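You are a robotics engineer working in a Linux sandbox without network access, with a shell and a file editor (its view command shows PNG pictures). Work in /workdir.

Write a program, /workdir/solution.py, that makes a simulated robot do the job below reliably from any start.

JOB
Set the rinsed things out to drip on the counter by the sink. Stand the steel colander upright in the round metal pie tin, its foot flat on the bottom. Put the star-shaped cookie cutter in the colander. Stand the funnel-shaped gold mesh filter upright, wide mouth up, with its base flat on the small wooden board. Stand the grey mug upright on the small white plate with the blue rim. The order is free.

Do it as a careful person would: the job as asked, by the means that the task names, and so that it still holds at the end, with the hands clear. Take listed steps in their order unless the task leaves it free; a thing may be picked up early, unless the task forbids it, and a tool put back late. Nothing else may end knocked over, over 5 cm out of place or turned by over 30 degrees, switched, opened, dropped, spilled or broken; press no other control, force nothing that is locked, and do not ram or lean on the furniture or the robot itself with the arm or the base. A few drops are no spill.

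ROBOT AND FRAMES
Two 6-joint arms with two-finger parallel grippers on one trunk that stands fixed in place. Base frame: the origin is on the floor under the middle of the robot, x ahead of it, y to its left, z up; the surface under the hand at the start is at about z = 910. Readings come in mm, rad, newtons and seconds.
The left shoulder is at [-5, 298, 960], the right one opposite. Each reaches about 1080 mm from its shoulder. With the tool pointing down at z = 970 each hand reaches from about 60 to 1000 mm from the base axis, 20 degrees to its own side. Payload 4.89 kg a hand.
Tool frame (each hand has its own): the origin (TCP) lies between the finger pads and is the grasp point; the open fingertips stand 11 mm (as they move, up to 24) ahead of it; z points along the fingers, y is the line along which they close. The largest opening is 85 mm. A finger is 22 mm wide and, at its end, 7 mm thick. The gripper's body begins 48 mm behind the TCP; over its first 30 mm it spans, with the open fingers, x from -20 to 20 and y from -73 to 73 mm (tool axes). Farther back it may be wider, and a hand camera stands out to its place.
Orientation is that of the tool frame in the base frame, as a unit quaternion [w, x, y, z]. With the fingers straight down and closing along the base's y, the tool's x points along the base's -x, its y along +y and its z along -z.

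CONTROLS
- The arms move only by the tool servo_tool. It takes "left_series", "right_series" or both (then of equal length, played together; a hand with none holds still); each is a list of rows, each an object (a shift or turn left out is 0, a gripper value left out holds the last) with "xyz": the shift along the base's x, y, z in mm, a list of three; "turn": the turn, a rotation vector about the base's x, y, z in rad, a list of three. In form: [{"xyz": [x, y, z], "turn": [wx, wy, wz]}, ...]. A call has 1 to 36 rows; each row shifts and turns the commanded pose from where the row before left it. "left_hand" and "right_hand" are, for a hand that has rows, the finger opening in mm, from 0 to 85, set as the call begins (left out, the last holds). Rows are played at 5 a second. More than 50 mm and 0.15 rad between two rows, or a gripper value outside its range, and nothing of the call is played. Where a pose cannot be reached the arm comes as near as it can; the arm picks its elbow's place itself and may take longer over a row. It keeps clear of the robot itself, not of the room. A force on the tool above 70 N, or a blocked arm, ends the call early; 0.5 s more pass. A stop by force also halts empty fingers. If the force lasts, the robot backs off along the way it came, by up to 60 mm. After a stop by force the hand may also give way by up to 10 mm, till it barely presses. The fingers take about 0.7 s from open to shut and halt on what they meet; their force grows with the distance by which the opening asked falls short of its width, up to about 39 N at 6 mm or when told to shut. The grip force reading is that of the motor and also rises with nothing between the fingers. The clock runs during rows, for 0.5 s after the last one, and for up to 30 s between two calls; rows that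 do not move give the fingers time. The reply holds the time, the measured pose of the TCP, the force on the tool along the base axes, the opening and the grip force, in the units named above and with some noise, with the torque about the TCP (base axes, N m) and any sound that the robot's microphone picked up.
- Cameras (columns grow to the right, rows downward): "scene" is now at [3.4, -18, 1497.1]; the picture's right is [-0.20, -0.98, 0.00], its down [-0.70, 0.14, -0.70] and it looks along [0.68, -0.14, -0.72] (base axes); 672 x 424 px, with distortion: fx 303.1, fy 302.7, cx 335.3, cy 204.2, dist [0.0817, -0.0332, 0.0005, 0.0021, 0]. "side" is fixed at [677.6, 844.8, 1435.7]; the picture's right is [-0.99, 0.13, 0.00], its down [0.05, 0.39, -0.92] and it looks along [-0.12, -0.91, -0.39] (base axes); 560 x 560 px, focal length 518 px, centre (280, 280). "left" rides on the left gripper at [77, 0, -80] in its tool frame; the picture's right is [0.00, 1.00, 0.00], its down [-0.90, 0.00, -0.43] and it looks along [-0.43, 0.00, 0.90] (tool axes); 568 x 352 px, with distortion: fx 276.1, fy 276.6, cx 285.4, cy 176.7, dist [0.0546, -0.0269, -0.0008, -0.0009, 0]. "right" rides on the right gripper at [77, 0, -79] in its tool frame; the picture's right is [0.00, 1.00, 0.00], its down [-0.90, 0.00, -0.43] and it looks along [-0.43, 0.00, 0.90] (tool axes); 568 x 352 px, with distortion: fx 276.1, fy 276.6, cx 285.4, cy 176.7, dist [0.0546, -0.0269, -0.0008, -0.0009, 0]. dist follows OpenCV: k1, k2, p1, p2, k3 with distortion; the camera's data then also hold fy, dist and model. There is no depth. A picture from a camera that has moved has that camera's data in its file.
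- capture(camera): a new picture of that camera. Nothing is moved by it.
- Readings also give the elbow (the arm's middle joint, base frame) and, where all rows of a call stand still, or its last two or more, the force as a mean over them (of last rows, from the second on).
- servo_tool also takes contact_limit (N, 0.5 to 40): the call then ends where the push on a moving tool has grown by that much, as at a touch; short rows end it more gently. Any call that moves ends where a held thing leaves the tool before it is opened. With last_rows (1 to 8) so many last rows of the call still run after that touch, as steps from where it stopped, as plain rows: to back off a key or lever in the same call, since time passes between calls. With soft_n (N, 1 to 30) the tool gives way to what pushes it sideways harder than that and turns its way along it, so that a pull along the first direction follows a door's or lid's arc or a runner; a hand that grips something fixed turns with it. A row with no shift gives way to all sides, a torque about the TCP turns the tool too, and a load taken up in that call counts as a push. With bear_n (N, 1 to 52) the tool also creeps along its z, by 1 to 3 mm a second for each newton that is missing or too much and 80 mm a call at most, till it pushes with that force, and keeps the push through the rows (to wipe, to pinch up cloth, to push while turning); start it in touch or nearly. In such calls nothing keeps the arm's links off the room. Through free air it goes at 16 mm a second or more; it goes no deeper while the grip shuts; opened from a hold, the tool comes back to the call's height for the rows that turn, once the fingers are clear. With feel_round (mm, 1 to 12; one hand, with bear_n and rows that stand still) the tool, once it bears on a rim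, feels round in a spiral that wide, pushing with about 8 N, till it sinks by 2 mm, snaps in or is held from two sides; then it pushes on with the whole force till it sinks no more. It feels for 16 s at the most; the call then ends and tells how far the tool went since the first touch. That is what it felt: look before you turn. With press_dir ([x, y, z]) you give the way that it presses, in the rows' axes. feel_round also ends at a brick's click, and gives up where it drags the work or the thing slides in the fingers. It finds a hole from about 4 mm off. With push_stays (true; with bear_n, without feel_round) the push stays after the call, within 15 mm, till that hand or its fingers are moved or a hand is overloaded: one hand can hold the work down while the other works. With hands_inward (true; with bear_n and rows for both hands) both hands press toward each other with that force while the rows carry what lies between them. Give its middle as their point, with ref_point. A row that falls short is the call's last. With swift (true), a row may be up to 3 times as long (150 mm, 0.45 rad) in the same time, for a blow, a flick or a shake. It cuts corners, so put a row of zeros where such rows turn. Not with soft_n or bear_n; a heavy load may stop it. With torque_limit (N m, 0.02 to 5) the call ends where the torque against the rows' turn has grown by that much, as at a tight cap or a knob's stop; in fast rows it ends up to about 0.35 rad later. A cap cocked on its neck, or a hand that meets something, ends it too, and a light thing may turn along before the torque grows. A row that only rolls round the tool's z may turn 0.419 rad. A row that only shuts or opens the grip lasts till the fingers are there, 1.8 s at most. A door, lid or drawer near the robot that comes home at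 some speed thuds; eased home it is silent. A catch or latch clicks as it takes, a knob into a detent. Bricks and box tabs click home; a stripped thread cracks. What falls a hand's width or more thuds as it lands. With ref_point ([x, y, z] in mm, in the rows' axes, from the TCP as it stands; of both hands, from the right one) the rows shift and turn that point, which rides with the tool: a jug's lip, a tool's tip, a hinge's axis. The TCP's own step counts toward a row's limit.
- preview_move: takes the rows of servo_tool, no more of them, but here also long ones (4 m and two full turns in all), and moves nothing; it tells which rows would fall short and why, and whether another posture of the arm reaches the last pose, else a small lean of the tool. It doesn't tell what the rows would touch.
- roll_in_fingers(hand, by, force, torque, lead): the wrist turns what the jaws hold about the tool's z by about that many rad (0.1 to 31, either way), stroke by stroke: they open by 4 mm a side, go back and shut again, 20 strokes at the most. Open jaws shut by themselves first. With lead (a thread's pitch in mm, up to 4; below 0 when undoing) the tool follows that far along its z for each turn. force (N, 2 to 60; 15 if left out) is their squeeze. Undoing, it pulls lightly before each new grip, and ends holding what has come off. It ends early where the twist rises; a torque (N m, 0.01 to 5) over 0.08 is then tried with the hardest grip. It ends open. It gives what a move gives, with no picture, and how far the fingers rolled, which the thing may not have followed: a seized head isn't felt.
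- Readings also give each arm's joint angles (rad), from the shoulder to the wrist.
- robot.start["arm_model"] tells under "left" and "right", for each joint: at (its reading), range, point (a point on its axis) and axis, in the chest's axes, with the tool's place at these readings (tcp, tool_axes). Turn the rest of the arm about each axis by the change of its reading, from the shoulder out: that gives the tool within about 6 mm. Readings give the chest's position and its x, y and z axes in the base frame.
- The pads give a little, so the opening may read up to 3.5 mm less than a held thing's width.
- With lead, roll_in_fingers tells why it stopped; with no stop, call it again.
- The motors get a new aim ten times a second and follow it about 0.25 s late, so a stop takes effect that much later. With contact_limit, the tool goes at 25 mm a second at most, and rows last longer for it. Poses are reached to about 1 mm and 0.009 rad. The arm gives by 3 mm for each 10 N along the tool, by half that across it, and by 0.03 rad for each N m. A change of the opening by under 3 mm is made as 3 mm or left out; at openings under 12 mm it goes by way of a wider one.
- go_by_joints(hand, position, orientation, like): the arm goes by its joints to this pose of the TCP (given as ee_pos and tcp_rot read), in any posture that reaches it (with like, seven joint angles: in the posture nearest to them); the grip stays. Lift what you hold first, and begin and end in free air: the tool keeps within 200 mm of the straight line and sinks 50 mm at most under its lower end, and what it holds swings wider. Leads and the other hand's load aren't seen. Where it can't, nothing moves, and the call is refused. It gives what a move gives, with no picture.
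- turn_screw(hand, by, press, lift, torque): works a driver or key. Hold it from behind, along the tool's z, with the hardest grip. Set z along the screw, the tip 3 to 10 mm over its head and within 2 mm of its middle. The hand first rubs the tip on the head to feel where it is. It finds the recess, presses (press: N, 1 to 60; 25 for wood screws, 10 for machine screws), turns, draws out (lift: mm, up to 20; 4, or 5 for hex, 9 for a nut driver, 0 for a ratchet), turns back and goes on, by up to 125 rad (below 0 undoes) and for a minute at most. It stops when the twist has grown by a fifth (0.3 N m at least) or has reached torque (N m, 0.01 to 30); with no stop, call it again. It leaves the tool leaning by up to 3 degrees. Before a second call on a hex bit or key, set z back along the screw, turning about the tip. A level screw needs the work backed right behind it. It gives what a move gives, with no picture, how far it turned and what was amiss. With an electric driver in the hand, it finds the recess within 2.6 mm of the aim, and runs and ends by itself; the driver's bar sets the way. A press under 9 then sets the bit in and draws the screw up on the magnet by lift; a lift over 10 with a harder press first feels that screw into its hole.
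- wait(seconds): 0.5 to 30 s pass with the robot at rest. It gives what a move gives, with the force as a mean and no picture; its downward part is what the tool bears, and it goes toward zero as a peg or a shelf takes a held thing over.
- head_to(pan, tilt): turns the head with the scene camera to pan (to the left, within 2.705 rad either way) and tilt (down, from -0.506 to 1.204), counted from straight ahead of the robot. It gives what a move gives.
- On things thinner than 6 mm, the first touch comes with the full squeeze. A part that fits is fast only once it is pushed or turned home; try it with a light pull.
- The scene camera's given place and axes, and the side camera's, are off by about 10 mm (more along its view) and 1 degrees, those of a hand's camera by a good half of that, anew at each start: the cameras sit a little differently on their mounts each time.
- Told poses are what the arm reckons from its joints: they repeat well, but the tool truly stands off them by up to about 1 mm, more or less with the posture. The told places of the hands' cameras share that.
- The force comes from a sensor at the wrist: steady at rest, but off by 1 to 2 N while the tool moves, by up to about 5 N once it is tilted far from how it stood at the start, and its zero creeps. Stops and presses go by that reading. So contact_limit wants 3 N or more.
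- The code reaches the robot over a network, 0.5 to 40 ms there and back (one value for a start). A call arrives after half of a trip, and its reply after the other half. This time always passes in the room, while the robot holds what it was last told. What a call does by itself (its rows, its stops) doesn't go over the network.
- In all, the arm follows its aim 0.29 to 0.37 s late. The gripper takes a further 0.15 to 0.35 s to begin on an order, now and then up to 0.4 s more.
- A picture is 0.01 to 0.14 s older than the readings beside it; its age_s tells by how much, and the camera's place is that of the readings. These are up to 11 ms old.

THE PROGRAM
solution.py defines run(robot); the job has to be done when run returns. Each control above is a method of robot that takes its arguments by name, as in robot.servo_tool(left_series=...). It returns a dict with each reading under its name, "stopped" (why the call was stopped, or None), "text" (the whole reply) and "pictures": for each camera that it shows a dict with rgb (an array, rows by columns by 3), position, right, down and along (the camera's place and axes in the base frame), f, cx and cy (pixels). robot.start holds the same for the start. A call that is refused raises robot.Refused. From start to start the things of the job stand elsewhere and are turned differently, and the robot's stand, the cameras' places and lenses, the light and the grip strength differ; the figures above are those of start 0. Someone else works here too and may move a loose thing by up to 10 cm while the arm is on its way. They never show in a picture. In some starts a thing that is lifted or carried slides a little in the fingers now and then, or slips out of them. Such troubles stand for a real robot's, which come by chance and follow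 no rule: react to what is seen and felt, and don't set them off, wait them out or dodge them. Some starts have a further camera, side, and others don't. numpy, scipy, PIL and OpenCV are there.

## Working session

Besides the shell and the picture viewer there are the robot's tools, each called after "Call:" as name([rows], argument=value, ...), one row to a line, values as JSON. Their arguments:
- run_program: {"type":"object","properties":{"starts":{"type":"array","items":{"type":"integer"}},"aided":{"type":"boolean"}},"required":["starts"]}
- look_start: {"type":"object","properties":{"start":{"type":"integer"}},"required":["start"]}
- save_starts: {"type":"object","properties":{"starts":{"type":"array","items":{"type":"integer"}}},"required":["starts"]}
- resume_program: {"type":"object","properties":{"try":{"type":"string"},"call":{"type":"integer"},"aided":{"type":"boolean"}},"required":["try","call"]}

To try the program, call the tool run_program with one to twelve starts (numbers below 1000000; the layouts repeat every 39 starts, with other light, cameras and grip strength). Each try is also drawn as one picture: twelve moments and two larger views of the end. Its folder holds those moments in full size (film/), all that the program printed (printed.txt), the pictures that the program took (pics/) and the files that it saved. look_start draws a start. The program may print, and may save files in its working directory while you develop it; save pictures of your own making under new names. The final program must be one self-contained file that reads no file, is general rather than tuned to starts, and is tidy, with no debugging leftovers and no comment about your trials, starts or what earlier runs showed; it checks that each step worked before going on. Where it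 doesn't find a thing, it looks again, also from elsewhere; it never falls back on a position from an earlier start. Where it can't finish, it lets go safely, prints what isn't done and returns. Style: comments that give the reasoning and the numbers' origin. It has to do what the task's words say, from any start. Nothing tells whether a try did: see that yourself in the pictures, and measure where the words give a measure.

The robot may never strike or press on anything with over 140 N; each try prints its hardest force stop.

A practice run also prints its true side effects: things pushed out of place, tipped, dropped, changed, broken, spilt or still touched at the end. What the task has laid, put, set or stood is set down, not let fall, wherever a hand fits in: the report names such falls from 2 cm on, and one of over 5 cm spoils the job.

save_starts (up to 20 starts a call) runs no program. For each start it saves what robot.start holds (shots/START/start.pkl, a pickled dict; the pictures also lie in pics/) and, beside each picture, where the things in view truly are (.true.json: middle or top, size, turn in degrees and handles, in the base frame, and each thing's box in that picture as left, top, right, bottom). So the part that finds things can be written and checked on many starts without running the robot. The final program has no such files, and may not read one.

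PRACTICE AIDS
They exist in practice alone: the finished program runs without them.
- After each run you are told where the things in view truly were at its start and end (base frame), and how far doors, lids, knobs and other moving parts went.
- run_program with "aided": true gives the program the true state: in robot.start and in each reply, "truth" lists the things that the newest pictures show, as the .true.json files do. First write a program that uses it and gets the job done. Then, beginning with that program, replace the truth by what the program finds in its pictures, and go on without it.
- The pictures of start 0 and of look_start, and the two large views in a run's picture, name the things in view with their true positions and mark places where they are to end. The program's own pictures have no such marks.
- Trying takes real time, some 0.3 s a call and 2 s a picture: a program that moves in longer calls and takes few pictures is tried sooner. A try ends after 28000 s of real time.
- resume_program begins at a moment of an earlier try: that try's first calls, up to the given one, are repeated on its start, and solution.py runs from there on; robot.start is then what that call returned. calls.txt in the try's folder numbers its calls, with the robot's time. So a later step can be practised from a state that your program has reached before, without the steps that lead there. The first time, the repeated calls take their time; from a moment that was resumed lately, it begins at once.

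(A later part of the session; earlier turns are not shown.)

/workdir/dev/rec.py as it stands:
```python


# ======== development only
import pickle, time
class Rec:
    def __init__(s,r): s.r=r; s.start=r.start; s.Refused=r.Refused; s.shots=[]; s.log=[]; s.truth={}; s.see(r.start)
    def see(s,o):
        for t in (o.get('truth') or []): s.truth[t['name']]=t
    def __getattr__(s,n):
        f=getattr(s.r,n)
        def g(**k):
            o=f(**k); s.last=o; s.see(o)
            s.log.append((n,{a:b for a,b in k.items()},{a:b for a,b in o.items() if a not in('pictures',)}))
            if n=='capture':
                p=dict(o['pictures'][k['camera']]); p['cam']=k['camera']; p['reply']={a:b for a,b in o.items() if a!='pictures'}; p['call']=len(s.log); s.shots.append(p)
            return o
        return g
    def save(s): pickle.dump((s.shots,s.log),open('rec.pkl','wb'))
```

Call:
run_program(starts=[7,9,14,15,16,17,18,19,20,21,22,23], aided=true)

```text
start 7: the program ran to its end; ended at 266 s after 150 calls; force stops 0; side effects: none; picture: runs/012_start7/film.png
truly, at the start (base frame, mm): mesh filter cone middle [771.0, -570.0, 945.0], turned -80.0 degrees; small board middle [700.0, -770.0, 916.0], turned 0.0 degrees; colander middle [464.0, -466.0, 972.0], turned 171.0 degrees; pie tin middle [490.0, -770.0, 927.0], turned -90.0 degrees; star cookie cutter middle [686.0, -949.0, 920.0], turned -161.0 degrees; grey mug middle [845.0, -104.0, 969.0], turned -180.0 degrees; side plate middle [820.0, -331.0, 918.0], turned 77.0 degrees; glass cabinet left door middle [624.0, -474.0, 1677.0], turned to 0.0 degrees (shut 0.0, open 105.0); faucet spout middle [789.0, 111.0, 1135.0], turned to 0.0 degrees (shut 0.0, open 95.0)
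truly, at the end (base frame, mm): mesh filter cone middle [699.0, -771.0, 957.0], turned -122.0 degrees; small board middle [700.0, -770.0, 916.0], turned 0.0 degrees; colander middle [490.0, -770.0, 976.0], turned 169.0 degrees; pie tin middle [490.0, -770.0, 927.0], turned -90.0 degrees; star cookie cutter middle [492.0, -771.0, 946.0], turned -70.0 degrees; grey mug middle [806.0, -318.0, 965.0], turned 136.0 degrees; side plate middle [820.0, -331.0, 918.0], turned 77.0 degrees; dishwasher start button middle [331.0, -400.0, 775.0], slid to -0.0 (shut 0.0, open 2.0); round griddle middle [596.0, 391.0, 866.0], turned -90.0 degrees
truly, parts that move: glass cabinet left door turns from 0 (shut) to 105 (open) degrees: 0 at the start, 0 to 0 on the way, 0 at the end; faucet spout turns from 0 (shut) to 95 (open) degrees: 0 at the start, 0 to 0 on the way, 0 at the end; dishwasher start button slides from 0 (shut) to 2 (open) mm: -0 at the start, -0 to -0 on the way, -0 at the end; cold tap turns from 0 (shut) to 80 (open) degrees: 0 at the start, 0 to 0 on the way, 0 at the end; sink light switch turns from -18 (shut) to 18 (open) degrees: -18 at the start, -18 to -18 on the way, -18 at the end; disposal switch turns from -18 (shut) to 18 (open) degrees: -18 at the start, -18 to -18 on the way, -18 at the end; microwave door turns from 0 (shut) to 100 (open) degrees: 0 at the start, 0 to 0 on the way, 0 at the end; dishwasher dial turns from 0 (shut) to 210 (open) degrees: -0 at the start, -0 to -0 on the way, -0 at the end
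the right arm was stopped on its way: stopped in row 6 (right hand): the held thing left the tool; the commanded pose is now the measured one; looking again

start 9: the program ran to its end; ended at 235 s after 143 calls; force stops 0; side effects: none; picture: runs/012_start9/film.png
truly, at the start (base frame, mm): mesh filter cone middle [693.0, -173.0, 945.0], turned 180.0 degrees; small board middle [707.0, -368.0, 916.0], turned -8.0 degrees; colander middle [426.0, -17.0, 972.0], turned 101.0 degrees; pie tin middle [357.0, -382.0, 927.0], turned -91.0 degrees; star cookie cutter middle [617.0, -547.0, 920.0], turned -87.0 degrees; grey mug middle [791.0, 250.0, 969.0], turned 178.0 degrees; side plate middle [744.0, 13.0, 918.0], turned -31.0 degrees; glass cabinet right door middle [574.0, -421.0, 1677.0], turned to 0.0 degrees (shut 0.0, open 105.0); glass cabinet left door middle [574.0, -74.0, 1677.0], turned to 0.0 degrees (shut 0.0, open 105.0)
truly, at the end (base frame, mm): mesh filter cone middle [709.0, -367.0, 957.0], turned 176.0 degrees; small board middle [707.0, -368.0, 916.0], turned -8.0 degrees; colander middle [358.0, -385.0, 976.0], turned 82.0 degrees; pie tin middle [357.0, -382.0, 927.0], turned -91.0 degrees; star cookie cutter middle [359.0, -390.0, 946.0], turned -90.0 degrees; grey mug middle [725.0, 13.0, 965.0], turned 177.0 degrees; side plate middle [744.0, 13.0, 918.0], turned -31.0 degrees; dishwasher dial middle [272.0, -385.0, 762.0], turned to -0.0 degrees (shut 0.0, open 210.0); microwave door middle [463.0, -754.0, 1051.0], turned to 0.0 degrees (shut 0.0, open 100.0)
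truly, parts that move: glass cabinet right door turns from 0 (shut) to 105 (open) degrees: 0 at the start, 0 to 0 on the way, 0 at the end; glass cabinet left door turns from 0 (shut) to 105 (open) degrees: 0 at the start, 0 to 0 on the way, 0 at the end; dishwasher dial turns from 0 (shut) to 210 (open) degrees: -0 at the start, -0 to -0 on the way, -0 at the end; microwave door turns from 0 (shut) to 100 (open) degrees: 0 at the start, 0 to 0 on the way, 0 at the end; faucet spout turns from 0 (shut) to 95 (open) degrees: 0 at the start, 0 to 0 on the way, 0 at the end; cold tap turns from 0 (shut) to 80 (open) degrees: 0 at the start, 0 to 0 on the way, 0 at the end; sink light switch turns from -18 (shut) to 18 (open) degrees: -18 at the start, -18 to -18 on the way, -18 at the end; disposal switch turns from -18 (shut) to 18 (open) degrees: -18 at the start, -18 to -18 on the way, -18 at the end
the right arm was stopped on its way: stopped in row 8 (right hand): the held thing left the tool; the commanded pose is now the measured one; looking again

start 14: the program ran to its end; ended at 211 s after 134 calls; force stops 0; side effects: none; picture: runs/012_start14/film.png
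truly, at the start (base frame, mm): mesh filter cone middle [792.0, -301.0, 945.0], turned -97.0 degrees; small board middle [817.0, -566.0, 916.0], turned -78.0 degrees; colander middle [526.0, -138.0, 972.0], turned -83.0 degrees; pie tin middle [540.0, -520.0, 927.0], turned -90.0 degrees; star cookie cutter middle [440.0, -690.0, 920.0], turned -166.0 degrees; grey mug middle [898.0, 106.0, 969.0], turned 80.0 degrees; side plate middle [795.0, -102.0, 918.0], turned 71.0 degrees
truly, at the end (base frame, mm): mesh filter cone middle [817.0, -563.0, 957.0], turned -98.0 degrees; small board middle [817.0, -566.0, 916.0], turned -78.0 degrees; colander middle [539.0, -522.0, 976.0], turned -78.0 degrees; pie tin middle [540.0, -520.0, 927.0], turned -90.0 degrees; star cookie cutter middle [538.0, -522.0, 946.0], turned -163.0 degrees; grey mug middle [798.0, -86.0, 965.0], turned 78.0 degrees; side plate middle [795.0, -102.0, 918.0], turned 71.0 degrees; dishwasher start button middle [381.0, -150.0, 775.0], slid to -0.0 (shut 0.0, open 2.0); dishwasher dial middle [372.0, -535.0, 762.0], turned to -0.0 degrees (shut 0.0, open 210.0)
truly, parts that move: dishwasher start button slides from 0 (shut) to 2 (open) mm: -0 at the start, -0 to -0 on the way, -0 at the end; dishwasher dial turns from 0 (shut) to 210 (open) degrees: -0 at the start, -0 to -0 on the way, -0 at the end; faucet spout turns from 0 (shut) to 95 (open) degrees: 0 at the start, 0 to 0 on the way, 0 at the end; cold tap turns from 0 (shut) to 80 (open) degrees: 0 at the start, 0 to 0 on the way, 0 at the end; hot tap turns from 0 (shut) to 80 (open) degrees: 0 at the start, 0 to 0 on the way, 0 at the end; sink light switch turns from -18 (shut) to 18 (open) degrees: -18 at the start, -18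 to -18 on the way, -18 at the end; disposal switch turns from -18 (shut) to 18 (open) degrees: -18 at the start, -18 to -18 on the way, -18 at the end; microwave door turns from 0 (shut) to 100 (open) degrees: 0 at the start, 0 to 0 on the way, 0 at the end

start 15: the program ran to its end; ended at 222 s after 132 calls; force stops 0; side effects: none; picture: runs/012_start15/film.png
truly, at the start (base frame, mm): mesh filter cone middle [750.0, -170.0, 945.0], turned -90.0 degrees; small board middle [855.0, -546.0, 916.0], turned 178.0 degrees; colander middle [507.0, -15.0, 972.0], turned 75.0 degrees; pie tin middle [479.0, -436.0, 927.0], turned -5.0 degrees; star cookie cutter middle [775.0, -336.0, 920.0], turned -52.0 degrees; grey mug middle [894.0, 235.0, 969.0], turned 110.0 degrees; side plate middle [795.0, -16.0, 918.0], turned 91.0 degrees
truly, at the end (base frame, mm): mesh filter cone middle [855.0, -546.0, 957.0], turned -120.0 degrees; small board middle [855.0, -546.0, 916.0], turned 178.0 degrees; colander middle [480.0, -438.0, 976.0], turned 78.0 degrees; pie tin middle [479.0, -436.0, 927.0], turned -5.0 degrees; star cookie cutter middle [481.0, -441.0, 946.0], turned -48.0 degrees; grey mug middle [789.0, 2.0, 965.0], turned 108.0 degrees; side plate middle [795.0, -16.0, 918.0], turned 91.0 degrees; dishwasher dial middle [372.0, -385.0, 762.0], turned to 0.0 degrees (shut 0.0, open 210.0)
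truly, parts that move: dishwasher dial turns from 0 (shut) to 210 (open) degrees: 0 at the start, 0 to 0 on the way, 0 at the end; faucet spout turns from 0 (shut) to 95 (open) degrees: 0 at the start, 0 to 0 on the way, 0 at the end; cold tap turns from 0 (shut) to 80 (open) degrees: 0 at the start, 0 to 0 on the way, 0 at the end; hot tap turns from 0 (shut) to 80 (open) degrees: 0 at the start, 0 to 0 on the way, 0 at the end; sink light switch turns from -18 (shut) to 18 (open) degrees: -18 at the start, -18 to -18 on the way, -18 at the end; disposal switch turns from -18 (shut) to 18 (open) degrees: -18 at the start, -18 to -18 on the way, -18 at the end; dishwasher start button slides from 0 (shut) to 2 (open) mm: -0 at the start, -0 to -0 on the way, -0 at the end; microwave door turns from 0 (shut) to 100 (open) degrees: 0 at the start, 0 to 0 on the way, 0 at the end

start 16: the program ran to its end; ended at 238 s after 139 calls; force stops 0; side effects: none; picture: runs/012_start16/film.png
truly, at the start (base frame, mm): mesh filter cone middle [777.0, -169.0, 945.0], turned 75.0 degrees; small board middle [759.0, -507.0, 916.0], turned 152.0 degrees; colander middle [425.0, -31.0, 972.0], turned -91.0 degrees; pie tin middle [490.0, -370.0, 927.0], turned -90.0 degrees; star cookie cutter middle [590.0, -533.0, 920.0], turned -90.0 degrees; grey mug middle [825.0, 262.0, 969.0], turned -90.0 degrees; side plate middle [752.0, 14.0, 918.0], turned -91.0 degrees
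truly, at the end (base frame, mm): mesh filter cone middle [762.0, -508.0, 957.0], turned 91.0 degrees; small board middle [759.0, -507.0, 916.0], turned 152.0 degrees; colander middle [490.0, -372.0, 976.0], turned -90.0 degrees; pie tin middle [490.0, -370.0, 927.0], turned -90.0 degrees; star cookie cutter middle [493.0, -374.0, 946.0], turned -28.0 degrees; grey mug middle [750.0, -5.0, 965.0], turned -93.0 degrees; side plate middle [752.0, 14.0, 918.0], turned -91.0 degrees; dishwasher dial middle [322.0, -385.0, 762.0], turned to -0.0 degrees (shut 0.0, open 210.0)
truly, parts that move: dishwasher dial turns from 0 (shut) to 210 (open) degrees: -0 at the start, -0 to -0 on the way, -0 at the end; faucet spout turns from 0 (shut) to 95 (open) degrees: 0 at the start, 0 to 0 on the way, 0 at the end; cold tap turns from 0 (shut) to 80 (open) degrees: 0 at the start, 0 to 0 on the way, 0 at the end; hot tap turns from 0 (shut) to 80 (open) degrees: 0 at the start, 0 to 0 on the way, 0 at the end; sink light switch turns from -18 (shut) to 18 (open) degrees: -18 at the start, -18 to -18 on the way, -18 at the end; disposal switch turns from -18 (shut) to 18 (open) degrees: -18 at the start, -18 to -18 on the way, -18 at the end; dishwasher start button slides from 0 (shut) to 2 (open) mm: -0 at the start, -0 to -0 on the way, -0 at the end; microwave door turns from 0 (shut) to 100 (open) degrees: 0 at the start, 0 to 0 on the way, 0 at the end

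start 17: the program ran to its end; ended at 212 s after 125 calls; force stops 0; side effects: none; picture: runs/012_start17/film.png
truly, at the start (base frame, mm): mesh filter cone middle [890.0, -407.0, 945.0], turned 76.0 degrees; small board middle [877.0, -729.0, 916.0], turned -36.0 degrees; colander middle [551.0, -279.0, 972.0], turned 120.0 degrees; pie tin middle [516.0, -602.0, 927.0], turned -174.0 degrees; star cookie cutter middle [697.0, -690.0, 920.0], turned -19.0 degrees; grey mug middle [944.0, 19.0, 969.0], turned 110.0 degrees; side plate middle [885.0, -201.0, 918.0], turned -94.0 degrees
truly, at the end (base frame, mm): mesh filter cone middle [878.0, -729.0, 957.0], turned 81.0 degrees; small board middle [877.0, -729.0, 916.0], turned -36.0 degrees; colander middle [518.0, -603.0, 976.0], turned 116.0 degrees; pie tin middle [516.0, -602.0, 927.0], turned -174.0 degrees; star cookie cutter middle [526.0, -609.0, 947.0], turned -27.0 degrees; grey mug middle [878.0, -185.0, 965.0], turned 107.0 degrees; side plate middle [885.0, -201.0, 918.0], turned -94.0 degrees; dishwasher start button middle [431.0, -200.0, 775.0], slid to -0.0 (shut 0.0, open 2.0); dishwasher dial middle [422.0, -585.0, 762.0], turned to -0.0 degrees (shut 0.0, open 210.0)
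truly, parts that move: dishwasher start button slides from 0 (shut) to 2 (open) mm: -0 at the start, -0 to -0 on the way, -0 at the end; dishwasher dial turns from 0 (shut) to 210 (open) degrees: -0 at the start, -0 to -0 on the way, -0 at the end; faucet spout turns from 0 (shut) to 95 (open) degrees: 0 at the start, 0 to 0 on the way, 0 at the end; cold tap turns from 0 (shut) to 80 (open) degrees: 0 at the start, 0 to 0 on the way, 0 at the end; hot tap turns from 0 (shut) to 80 (open) degrees: 0 at the start, 0 to 0 on the way, 0 at the end; sink light switch turns from -18 (shut) to 18 (open) degrees: -18 at the start, -18 to -18 on the way, -18 at the end; disposal switch turns from -18 (shut) to 18 (open) degrees: -18 at the start, -18 to -18 on the way, -18 at the end; microwave door turns from 0 (shut) to 100 (open) degrees: 0 at the start, 0 to 0 on the way, 0 at the end

start 18: the program ran to its end; ended at 226 s after 138 calls; force stops 0; side effects: none; picture: runs/012_start18/film.png
truly, at the start (base frame, mm): mesh filter cone middle [708.0, -153.0, 945.0], turned -177.0 degrees; small board middle [807.0, -309.0, 916.0], turned 90.0 degrees; colander middle [440.0, -5.0, 972.0], turned -90.0 degrees; pie tin middle [490.0, -370.0, 927.0], turned -90.0 degrees; star cookie cutter middle [785.0, -543.0, 920.0], turned -165.0 degrees; grey mug middle [847.0, 267.0, 969.0], turned -1.0 degrees; side plate middle [823.0, 28.0, 918.0], turned 102.0 degrees
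truly, at the end (base frame, mm): mesh filter cone middle [801.0, -309.0, 957.0], turned -171.0 degrees; small board middle [807.0, -309.0, 916.0], turned 90.0 degrees; colander middle [491.0, -372.0, 976.0], turned -87.0 degrees; pie tin middle [490.0, -370.0, 927.0], turned -90.0 degrees; star cookie cutter middle [486.0, -372.0, 946.0], turned -180.0 degrees; grey mug middle [839.0, 18.0, 965.0], turned -29.0 degrees; side plate middle [823.0, 28.0, 918.0], turned 102.0 degrees; dishwasher dial middle [322.0, -385.0, 762.0], turned to -0.0 degrees (shut 0.0, open 210.0)
truly, parts that move: dishwasher dial turns from 0 (shut) to 210 (open) degrees: -0 at the start, -0 to -0 on the way, -0 at the end; faucet spout turns from 0 (shut) to 95 (open) degrees: 0 at the start, 0 to 0 on the way, 0 at the end; cold tap turns from 0 (shut) to 80 (open) degrees: 0 at the start, 0 to 0 on the way, 0 at the end; hot tap turns from 0 (shut) to 80 (open) degrees: 0 at the start, 0 to 0 on the way, 0 at the end; sink light switch turns from -18 (shut) to 18 (open) degrees: -18 at the start, -18 to -18 on the way, -18 at the end; disposal switch turns from -18 (shut) to 18 (open) degrees: -18 at the start, -18 to -18 on the way, -18 at the end; dishwasher start button slides from 0 (shut) to 2 (open) mm: -0 at the start, -0 to -0 on the way, -0 at the end; microwave door turns from 0 (shut) to 100 (open) degrees: 0 at the start, 0 to 0 on the way, 0 at the end

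start 19: the program ran to its end; ended at 199 s after 127 calls; force stops 0; side effects: none; picture: runs/012_start19/film.png
truly, at the start (base frame, mm): mesh filter cone middle [736.0, -141.0, 945.0], turned 2.0 degrees; small board middle [771.0, -404.0, 916.0], turned -154.0 degrees; colander middle [415.0, -11.0, 972.0], turned 110.0 degrees; pie tin middle [364.0, -352.0, 927.0], turned 64.0 degrees; star cookie cutter middle [505.0, -547.0, 920.0], turned -82.0 degrees; grey mug middle [793.0, 240.0, 969.0], turned -120.0 degrees; side plate middle [766.0, 12.0, 918.0], turned -1.0 degrees
truly, at the end (base frame, mm): mesh filter cone middle [771.0, -407.0, 957.0], turned 7.0 degrees; small board middle [771.0, -404.0, 916.0], turned -154.0 degrees; colander middle [365.0, -354.0, 976.0], turned 82.0 degrees; pie tin middle [364.0, -352.0, 927.0], turned 64.0 degrees; star cookie cutter middle [362.0, -360.0, 946.0], turned -105.0 degrees; grey mug middle [751.0, 2.0, 965.0], turned -150.0 degrees; side plate middle [766.0, 12.0, 918.0], turned -1.0 degrees; dishwasher dial middle [272.0, -385.0, 762.0], turned to -0.0 degrees (shut 0.0, open 210.0); microwave door middle [463.0, -754.0, 1051.0], turned to 0.0 degrees (shut 0.0, open 100.0)
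truly, parts that move: dishwasher dial turns from 0 (shut) to 210 (open) degrees: -0 at the start, -0 to -0 on the way, -0 at the end; microwave door turns from 0 (shut) to 100 (open) degrees: 0 at the start, 0 to 0 on the way, 0 at the end; faucet spout turns from 0 (shut) to 95 (open) degrees: 0 at the start, 0 to 0 on the way, 0 at the end; cold tap turns from 0 (shut) to 80 (open) degrees: 0 at the start, 0 to 0 on the way, 0 at the end; hot tap turns from 0 (shut) to 80 (open) degrees: 0 at the start, 0 to 0 on the way, 0 at the end; sink light switch turns from -18 (shut) to 18 (open) degrees: -18 at the start, -18 to -18 on the way, -18 at the end; disposal switch turns from -18 (shut) to 18 (open) degrees: -18 at the start, -18 to -18 on the way, -18 at the end; dishwasher start button slides from 0 (shut) to 2 (open) mm: -0 at the start, -0 to -0 on the way, -0 at the end
the cutter is not in the fingers; looking again

start 20: the program ran to its end; ended at 270 s after 156 calls; force stops 0; side effects: none; picture: runs/012_start20/film.png
truly, at the start (base frame, mm): mesh filter cone middle [687.0, -368.0, 945.0], turned 136.0 degrees; small board middle [752.0, -638.0, 916.0], turned 155.0 degrees; colander middle [479.0, -122.0, 972.0], turned -1.0 degrees; pie tin middle [468.0, -488.0, 927.0], turned -8.0 degrees; star cookie cutter middle [448.0, -673.0, 920.0], turned 159.0 degrees; grey mug middle [902.0, 107.0, 969.0], turned 110.0 degrees; side plate middle [790.0, -116.0, 918.0], turned -13.0 degrees
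truly, at the end (base frame, mm): mesh filter cone middle [752.0, -638.0, 957.0], turned 137.0 degrees; small board middle [752.0, -638.0, 916.0], turned 155.0 degrees; colander middle [467.0, -488.0, 976.0], turned 3.0 degrees; pie tin middle [468.0, -488.0, 927.0], turned -8.0 degrees; star cookie cutter middle [465.0, -488.0, 946.0], turned 162.0 degrees; grey mug middle [788.0, -99.0, 965.0], turned 97.0 degrees; side plate middle [790.0, -116.0, 918.0], turned -13.0 degrees; dishwasher start button middle [381.0, -150.0, 775.0], slid to -0.0 (shut 0.0, open 2.0); dishwasher dial middle [372.0, -535.0, 762.0], turned to -0.0 degrees (shut 0.0, open 210.0)
truly, parts that move: dishwasher start button slides from 0 (shut) to 2 (open) mm: -0 at the start, -0 to -0 on the way, -0 at the end; dishwasher dial turns from 0 (shut) to 210 (open) degrees: -0 at the start, -0 to -0 on the way, -0 at the end; faucet spout turns from 0 (shut) to 95 (open) degrees: 0 at the start, 0 to 0 on the way, 0 at the end; cold tap turns from 0 (shut) to 80 (open) degrees: 0 at the start, 0 to 0 on the way, 0 at the end; hot tap turns from 0 (shut) to 80 (open) degrees: 0 at the start, 0 to 0 on the way, 0 at the end; sink light switch turns from -18 (shut) to 18 (open) degrees: -18 at the start, -18 to -18 on the way, -18 at the end; disposal switch turns from -18 (shut) to 18 (open) degrees: -18 at the start, -18 to -18 on the way, -18 at the end; microwave door turns from 0 (shut) to 100 (open) degrees: 0 at the start, 0 to 0 on the way, 0 at the end

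start 21: the program ran to its end; ended at 209 s after 131 calls; force stops 0; side effects: none; picture: runs/012_start21/film.png
truly, at the start (base frame, mm): mesh filter cone middle [794.0, -159.0, 945.0], turned -19.0 degrees; small board middle [780.0, -482.0, 916.0], turned 132.0 degrees; colander middle [455.0, -87.0, 972.0], turned 7.0 degrees; pie tin middle [490.0, -370.0, 927.0], turned -90.0 degrees; star cookie cutter middle [590.0, -533.0, 920.0], turned -90.0 degrees; grey mug middle [844.0, 223.0, 969.0], turned 110.0 degrees; side plate middle [823.0, 35.0, 918.0], turned -89.0 degrees
truly, at the end (base frame, mm): mesh filter cone middle [781.0, -482.0, 957.0], turned -27.0 degrees; small board middle [780.0, -482.0, 916.0], turned 132.0 degrees; colander middle [491.0, -372.0, 976.0], turned 11.0 degrees; pie tin middle [490.0, -370.0, 927.0], turned -90.0 degrees; star cookie cutter middle [495.0, -374.0, 946.0], turned -23.0 degrees; grey mug middle [826.0, 53.0, 965.0], turned 83.0 degrees; side plate middle [823.0, 35.0, 918.0], turned -89.0 degrees; dishwasher dial middle [322.0, -385.0, 762.0], turned to -0.0 degrees (shut 0.0, open 210.0)
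truly, parts that move: dishwasher dial turns from 0 (shut) to 210 (open) degrees: -0 at the start, -0 to -0 on the way, -0 at the end; faucet spout turns from 0 (shut) to 95 (open) degrees: 0 at the start, 0 to 0 on the way, 0 at the end; cold tap turns from 0 (shut) to 80 (open) degrees: 0 at the start, 0 to 0 on the way, 0 at the end; hot tap turns from 0 (shut) to 80 (open) degrees: 0 at the start, 0 to 0 on the way, 0 at the end; sink light switch turns from -18 (shut) to 18 (open) degrees: -18 at the start, -18 to -18 on the way, -18 at the end; disposal switch turns from -18 (shut) to 18 (open) degrees: -18 at the start, -18 to -18 on the way, -18 at the end; dishwasher start button slides from 0 (shut) to 2 (open) mm: -0 at the start, -0 to -0 on the way, -0 at the end; microwave door turns from 0 (shut) to 100 (open) degrees: 0 at the start, 0 to 0 on the way, 0 at the end
the right arm was stopped on its way: stopped in row 8 (right hand): the arm was blocked (arm near the robot's body); the commanded pose is now the measured one; looking again

start 22: the program ran to its end; ended at 223 s after 133 calls; force stops 0; side effects: none; picture: runs/012_start22/film.png
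truly, at the start (base frame, mm): mesh filter cone middle [685.0, -145.0, 945.0], turned -174.0 degrees; small board middle [678.0, -497.0, 916.0], turned 177.0 degrees; colander middle [454.0, 34.0, 972.0], turned -98.0 degrees; pie tin middle [448.0, -435.0, 927.0], turned 121.0 degrees; star cookie cutter middle [829.0, -481.0, 920.0], turned 35.0 degrees; grey mug middle [844.0, 224.0, 969.0], turned 110.0 degrees; side plate middle [778.0, 22.0, 918.0], turned -2.0 degrees
truly, at the end (base frame, mm): mesh filter cone middle [678.0, -500.0, 957.0], turned 149.0 degrees; small board middle [678.0, -497.0, 916.0], turned 177.0 degrees; colander middle [448.0, -437.0, 976.0], turned -110.0 degrees; pie tin middle [448.0, -435.0, 927.0], turned 121.0 degrees; star cookie cutter middle [451.0, -436.0, 946.0], turned 35.0 degrees; grey mug middle [772.0, 38.0, 965.0], turned 106.0 degrees; side plate middle [778.0, 22.0, 918.0], turned -2.0 degrees; dishwasher dial middle [322.0, -385.0, 762.0], turned to -0.0 degrees (shut 0.0, open 210.0)
truly, parts that move: dishwasher dial turns from 0 (shut) to 210 (open) degrees: -0 at the start, -0 to -0 on the way, -0 at the end; faucet spout turns from 0 (shut) to 95 (open) degrees: 0 at the start, 0 to 0 on the way, 0 at the end; cold tap turns from 0 (shut) to 80 (open) degrees: 0 at the start, 0 to 0 on the way, 0 at the end; hot tap turns from 0 (shut) to 80 (open) degrees: 0 at the start, 0 to 0 on the way, 0 at the end; sink light switch turns from -18 (shut) to 18 (open) degrees: -18 at the start, -18 to -18 on the way, -18 at the end; disposal switch turns from -18 (shut) to 18 (open) degrees: -18 at the start, -18 to -18 on the way, -18 at the end; dishwasher start button slides from 0 (shut) to 2 (open) mm: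 -0 at the start, -0 to -0 on the way, -0 at the end; microwave door turns from 0 (shut) to 100 (open) degrees: 0 at the start, 0 to 0 on the way, 0 at the end

start 23: the program ran to its end; ended at 289 s after 169 calls; force stops 0; side effects: none; picture: runs/012_start23/film.png
truly, at the start (base frame, mm): mesh filter cone middle [791.0, -309.0, 945.0], turned 134.0 degrees; small board middle [774.0, -547.0, 916.0], turned -90.0 degrees; colander middle [427.0, -70.0, 972.0], turned -102.0 degrees; pie tin middle [482.0, -382.0, 927.0], turned 83.0 degrees; star cookie cutter middle [478.0, -592.0, 920.0], turned -142.0 degrees; grey mug middle [857.0, 207.0, 969.0], turned 110.0 degrees; side plate middle [832.0, -32.0, 918.0], turned -118.0 degrees; microwave door middle [513.0, -804.0, 1051.0], turned to 0.0 degrees (shut 0.0, open 100.0)
truly, at the end (base frame, mm): mesh filter cone middle [776.0, -547.0, 957.0], turned 136.0 degrees; small board middle [774.0, -547.0, 916.0], turned -90.0 degrees; colander middle [481.0, -384.0, 976.0], turned -98.0 degrees; pie tin middle [482.0, -382.0, 927.0], turned 83.0 degrees; star cookie cutter middle [480.0, -386.0, 946.0], turned -137.0 degrees; grey mug middle [836.0, -14.0, 965.0], turned 78.0 degrees; side plate middle [832.0, -32.0, 918.0], turned -118.0 degrees; dishwasher dial middle [322.0, -435.0, 762.0], turned to -0.0 degrees (shut 0.0, open 210.0)
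truly, parts that move: microwave door turns from 0 (shut) to 100 (open) degrees: 0 at the start, 0 to 0 on the way, 0 at the end; dishwasher dial turns from 0 (shut) to 210 (open) degrees: -0 at the start, -0 to -0 on the way, -0 at the end; faucet spout turns from 0 (shut) to 95 (open) degrees: 0 at the start, 0 to 0 on the way, 0 at the end; cold tap turns from 0 (shut) to 80 (open) degrees: 0 at the start, 0 to 0 on the way, 0 at the end; hot tap turns from 0 (shut) to 80 (open) degrees: 0 at the start, 0 to 0 on the way, 0 at the end; sink light switch turns from -18 (shut) to 18 (open) degrees: -18 at the start, -18 to -18 on the way, -18 at the end; disposal switch turns from -18 (shut) to 18 (open) degrees: -18 at the start, -18 to -18 on the way, -18 at the end; dishwasher start button slides from 0 (shut) to 2 (open) mm: -0 at the start, -0 to -0 on the way, -0 at the end
the left arm was stopped on its way: stopped in row 6 (left hand): the held thing left the tool; the commanded pose is now the measured one; looking again
the mug is not seen where it should be; looking again
```

```bash
cd /workdir; ls; ls dev dev/parts runs; wc -l dev/parts/*; cat dev/mk.sh dev/build.sh dev/x4.py dev/py.sh
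```

```text
dev
pics
runs
shots
solution.py
start0
dev:
base.py
build.sh
bundle.py
cache
cal.py
common.py
ed.py
fake.py
kit.pkl
m1.png
m2.png
mk.sh
mont.py
o1.txt
o2.txt
off.pkl
ortho.py
parts
parts_v1
py.sh
rec.py
shape.pkl
show.py
summ.py
t_avg.py
t_close.py
t_conf.py
t_crop.py
t_dbg.py
t_find.py
t_h.py
t_hand.py
t_heat.py
t_heat2.py
t_k2.py
t_kit.py
t_kl.py
t_lay.py
t_ld.py
t_mount.py
t_plan.py
t_prof.py
t_rings.py
t_slide.py
tmpmod.py
tr.sh
vis.py
x1.py
x2.py
x3.py
x4.py

dev/parts:
p0_head.py
p1_arm.py
p2_world.py
p3_see.py
p4_find.py
p5_plan.py
p6_rig.py
p7_eyes.py
p8_job.py

runs:
003_start0
004_start0
006_start0
007_start1
007_start11
007_start14
007_start16
007_start19
007_start2
007_start23
007_start28
007_start5
007_start7
007_start9
008_start0
009_start0
010_start1
010_start2
010_start4
010_start5
010_start6
010_start7
011_start10
011_start11
011_start12
011_start13
011_start4
011_start7
011_start8
011_start9
012_start14
012_start15
012_start16
012_start17
012_start18
012_start19
012_start20
012_start21
012_start22
012_start23
012_start7
012_start9
   97 dev/parts/p0_head.py
   97 dev/parts/p1_arm.py
  329 dev/parts/p2_world.py
  245 dev/parts/p3_see.py
  235 dev/parts/p4_find.py
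  288 dev/parts/p5_plan.py
   97 dev/parts/p6_rig.py
  262 dev/parts/p7_eyes.py
  242 dev/parts/p8_job.py
 1892 total
#!/bin/bash
cd /workdir; bash dev/build.sh; cat dev/tmpmod.py dev/rec.py dev/x4.py > solution.py; python -c "import solution"
#!/bin/bash
cd /workdir; cat dev/parts/p[0-9]*.py > dev/tmpmod.py
ROUNDS=2
NAME={'colander':'colander','pie tin':'pie tin','star cookie cutter':'cutter','mesh filter cone':'filter','small board':'board','grey mug':'mug','side plate':'plate'}
_run=run
def run(robot):
    r=Rec(robot); notes=[]; lines=[]
    def note(self,kind,thing,score,T):
        t={NAME.get(n):v for n,v in r.truth.items()}.get(thing.name); s=f'#{len(r.log)} p{len(r.shots)-1} {kind} {thing.name} {score:.2f}'
        if T is not None:
            s+=f' at {np.round(T[:3,3],1).tolist()} yaw {np.degrees(heading(T)):.0f} lean {np.degrees(lean(T)):.1f}'
            if t:
                c=apply(T,np.array([[{'mug':18.7,'cutter':0}.get(thing.name,0),0,t['size'][2]/2]]))[0]
                s+=f" err {np.round(c-t['centre'],1).tolist()} true yaw {t['yaw']:.0f} tilt {t['tilt']}"
        lines.append(s); notes.append((kind,thing.name,score,T,len(r.shots)-1,len(r.log),{n:x.pose for n,x in self.world.things.items()},{h:m.pose for h,m in self.mounts.items()},self.world.kitchen))
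    Eyes.note=note
    play=Rig.play
    def play2(self,hand,tools,**o):
        st=play(self,hand,tools,**o); R=self.reply
        lines.append(f"#{len(r.log)} t{R['t']} {hand[0]} n{len(tools)} {o if o else ''} -> {R[hand+'_ee_pos']} F{R[hand+'_contact_force']} w{R[hand+'_width']} {st or ''} {R.get('sound') or ''}"); return st
    Rig.play=play2
    try: _run(r)
    finally:
        r.save(); pickle.dump(notes,open('notes.pkl','wb')); open('trace.txt','w').write('\n'.join(lines)+'\n')
#!/bin/bash
cd /workdir/dev; PYTHONPATH=/workdir/dev:$PYTHONPATH python "$@"
```

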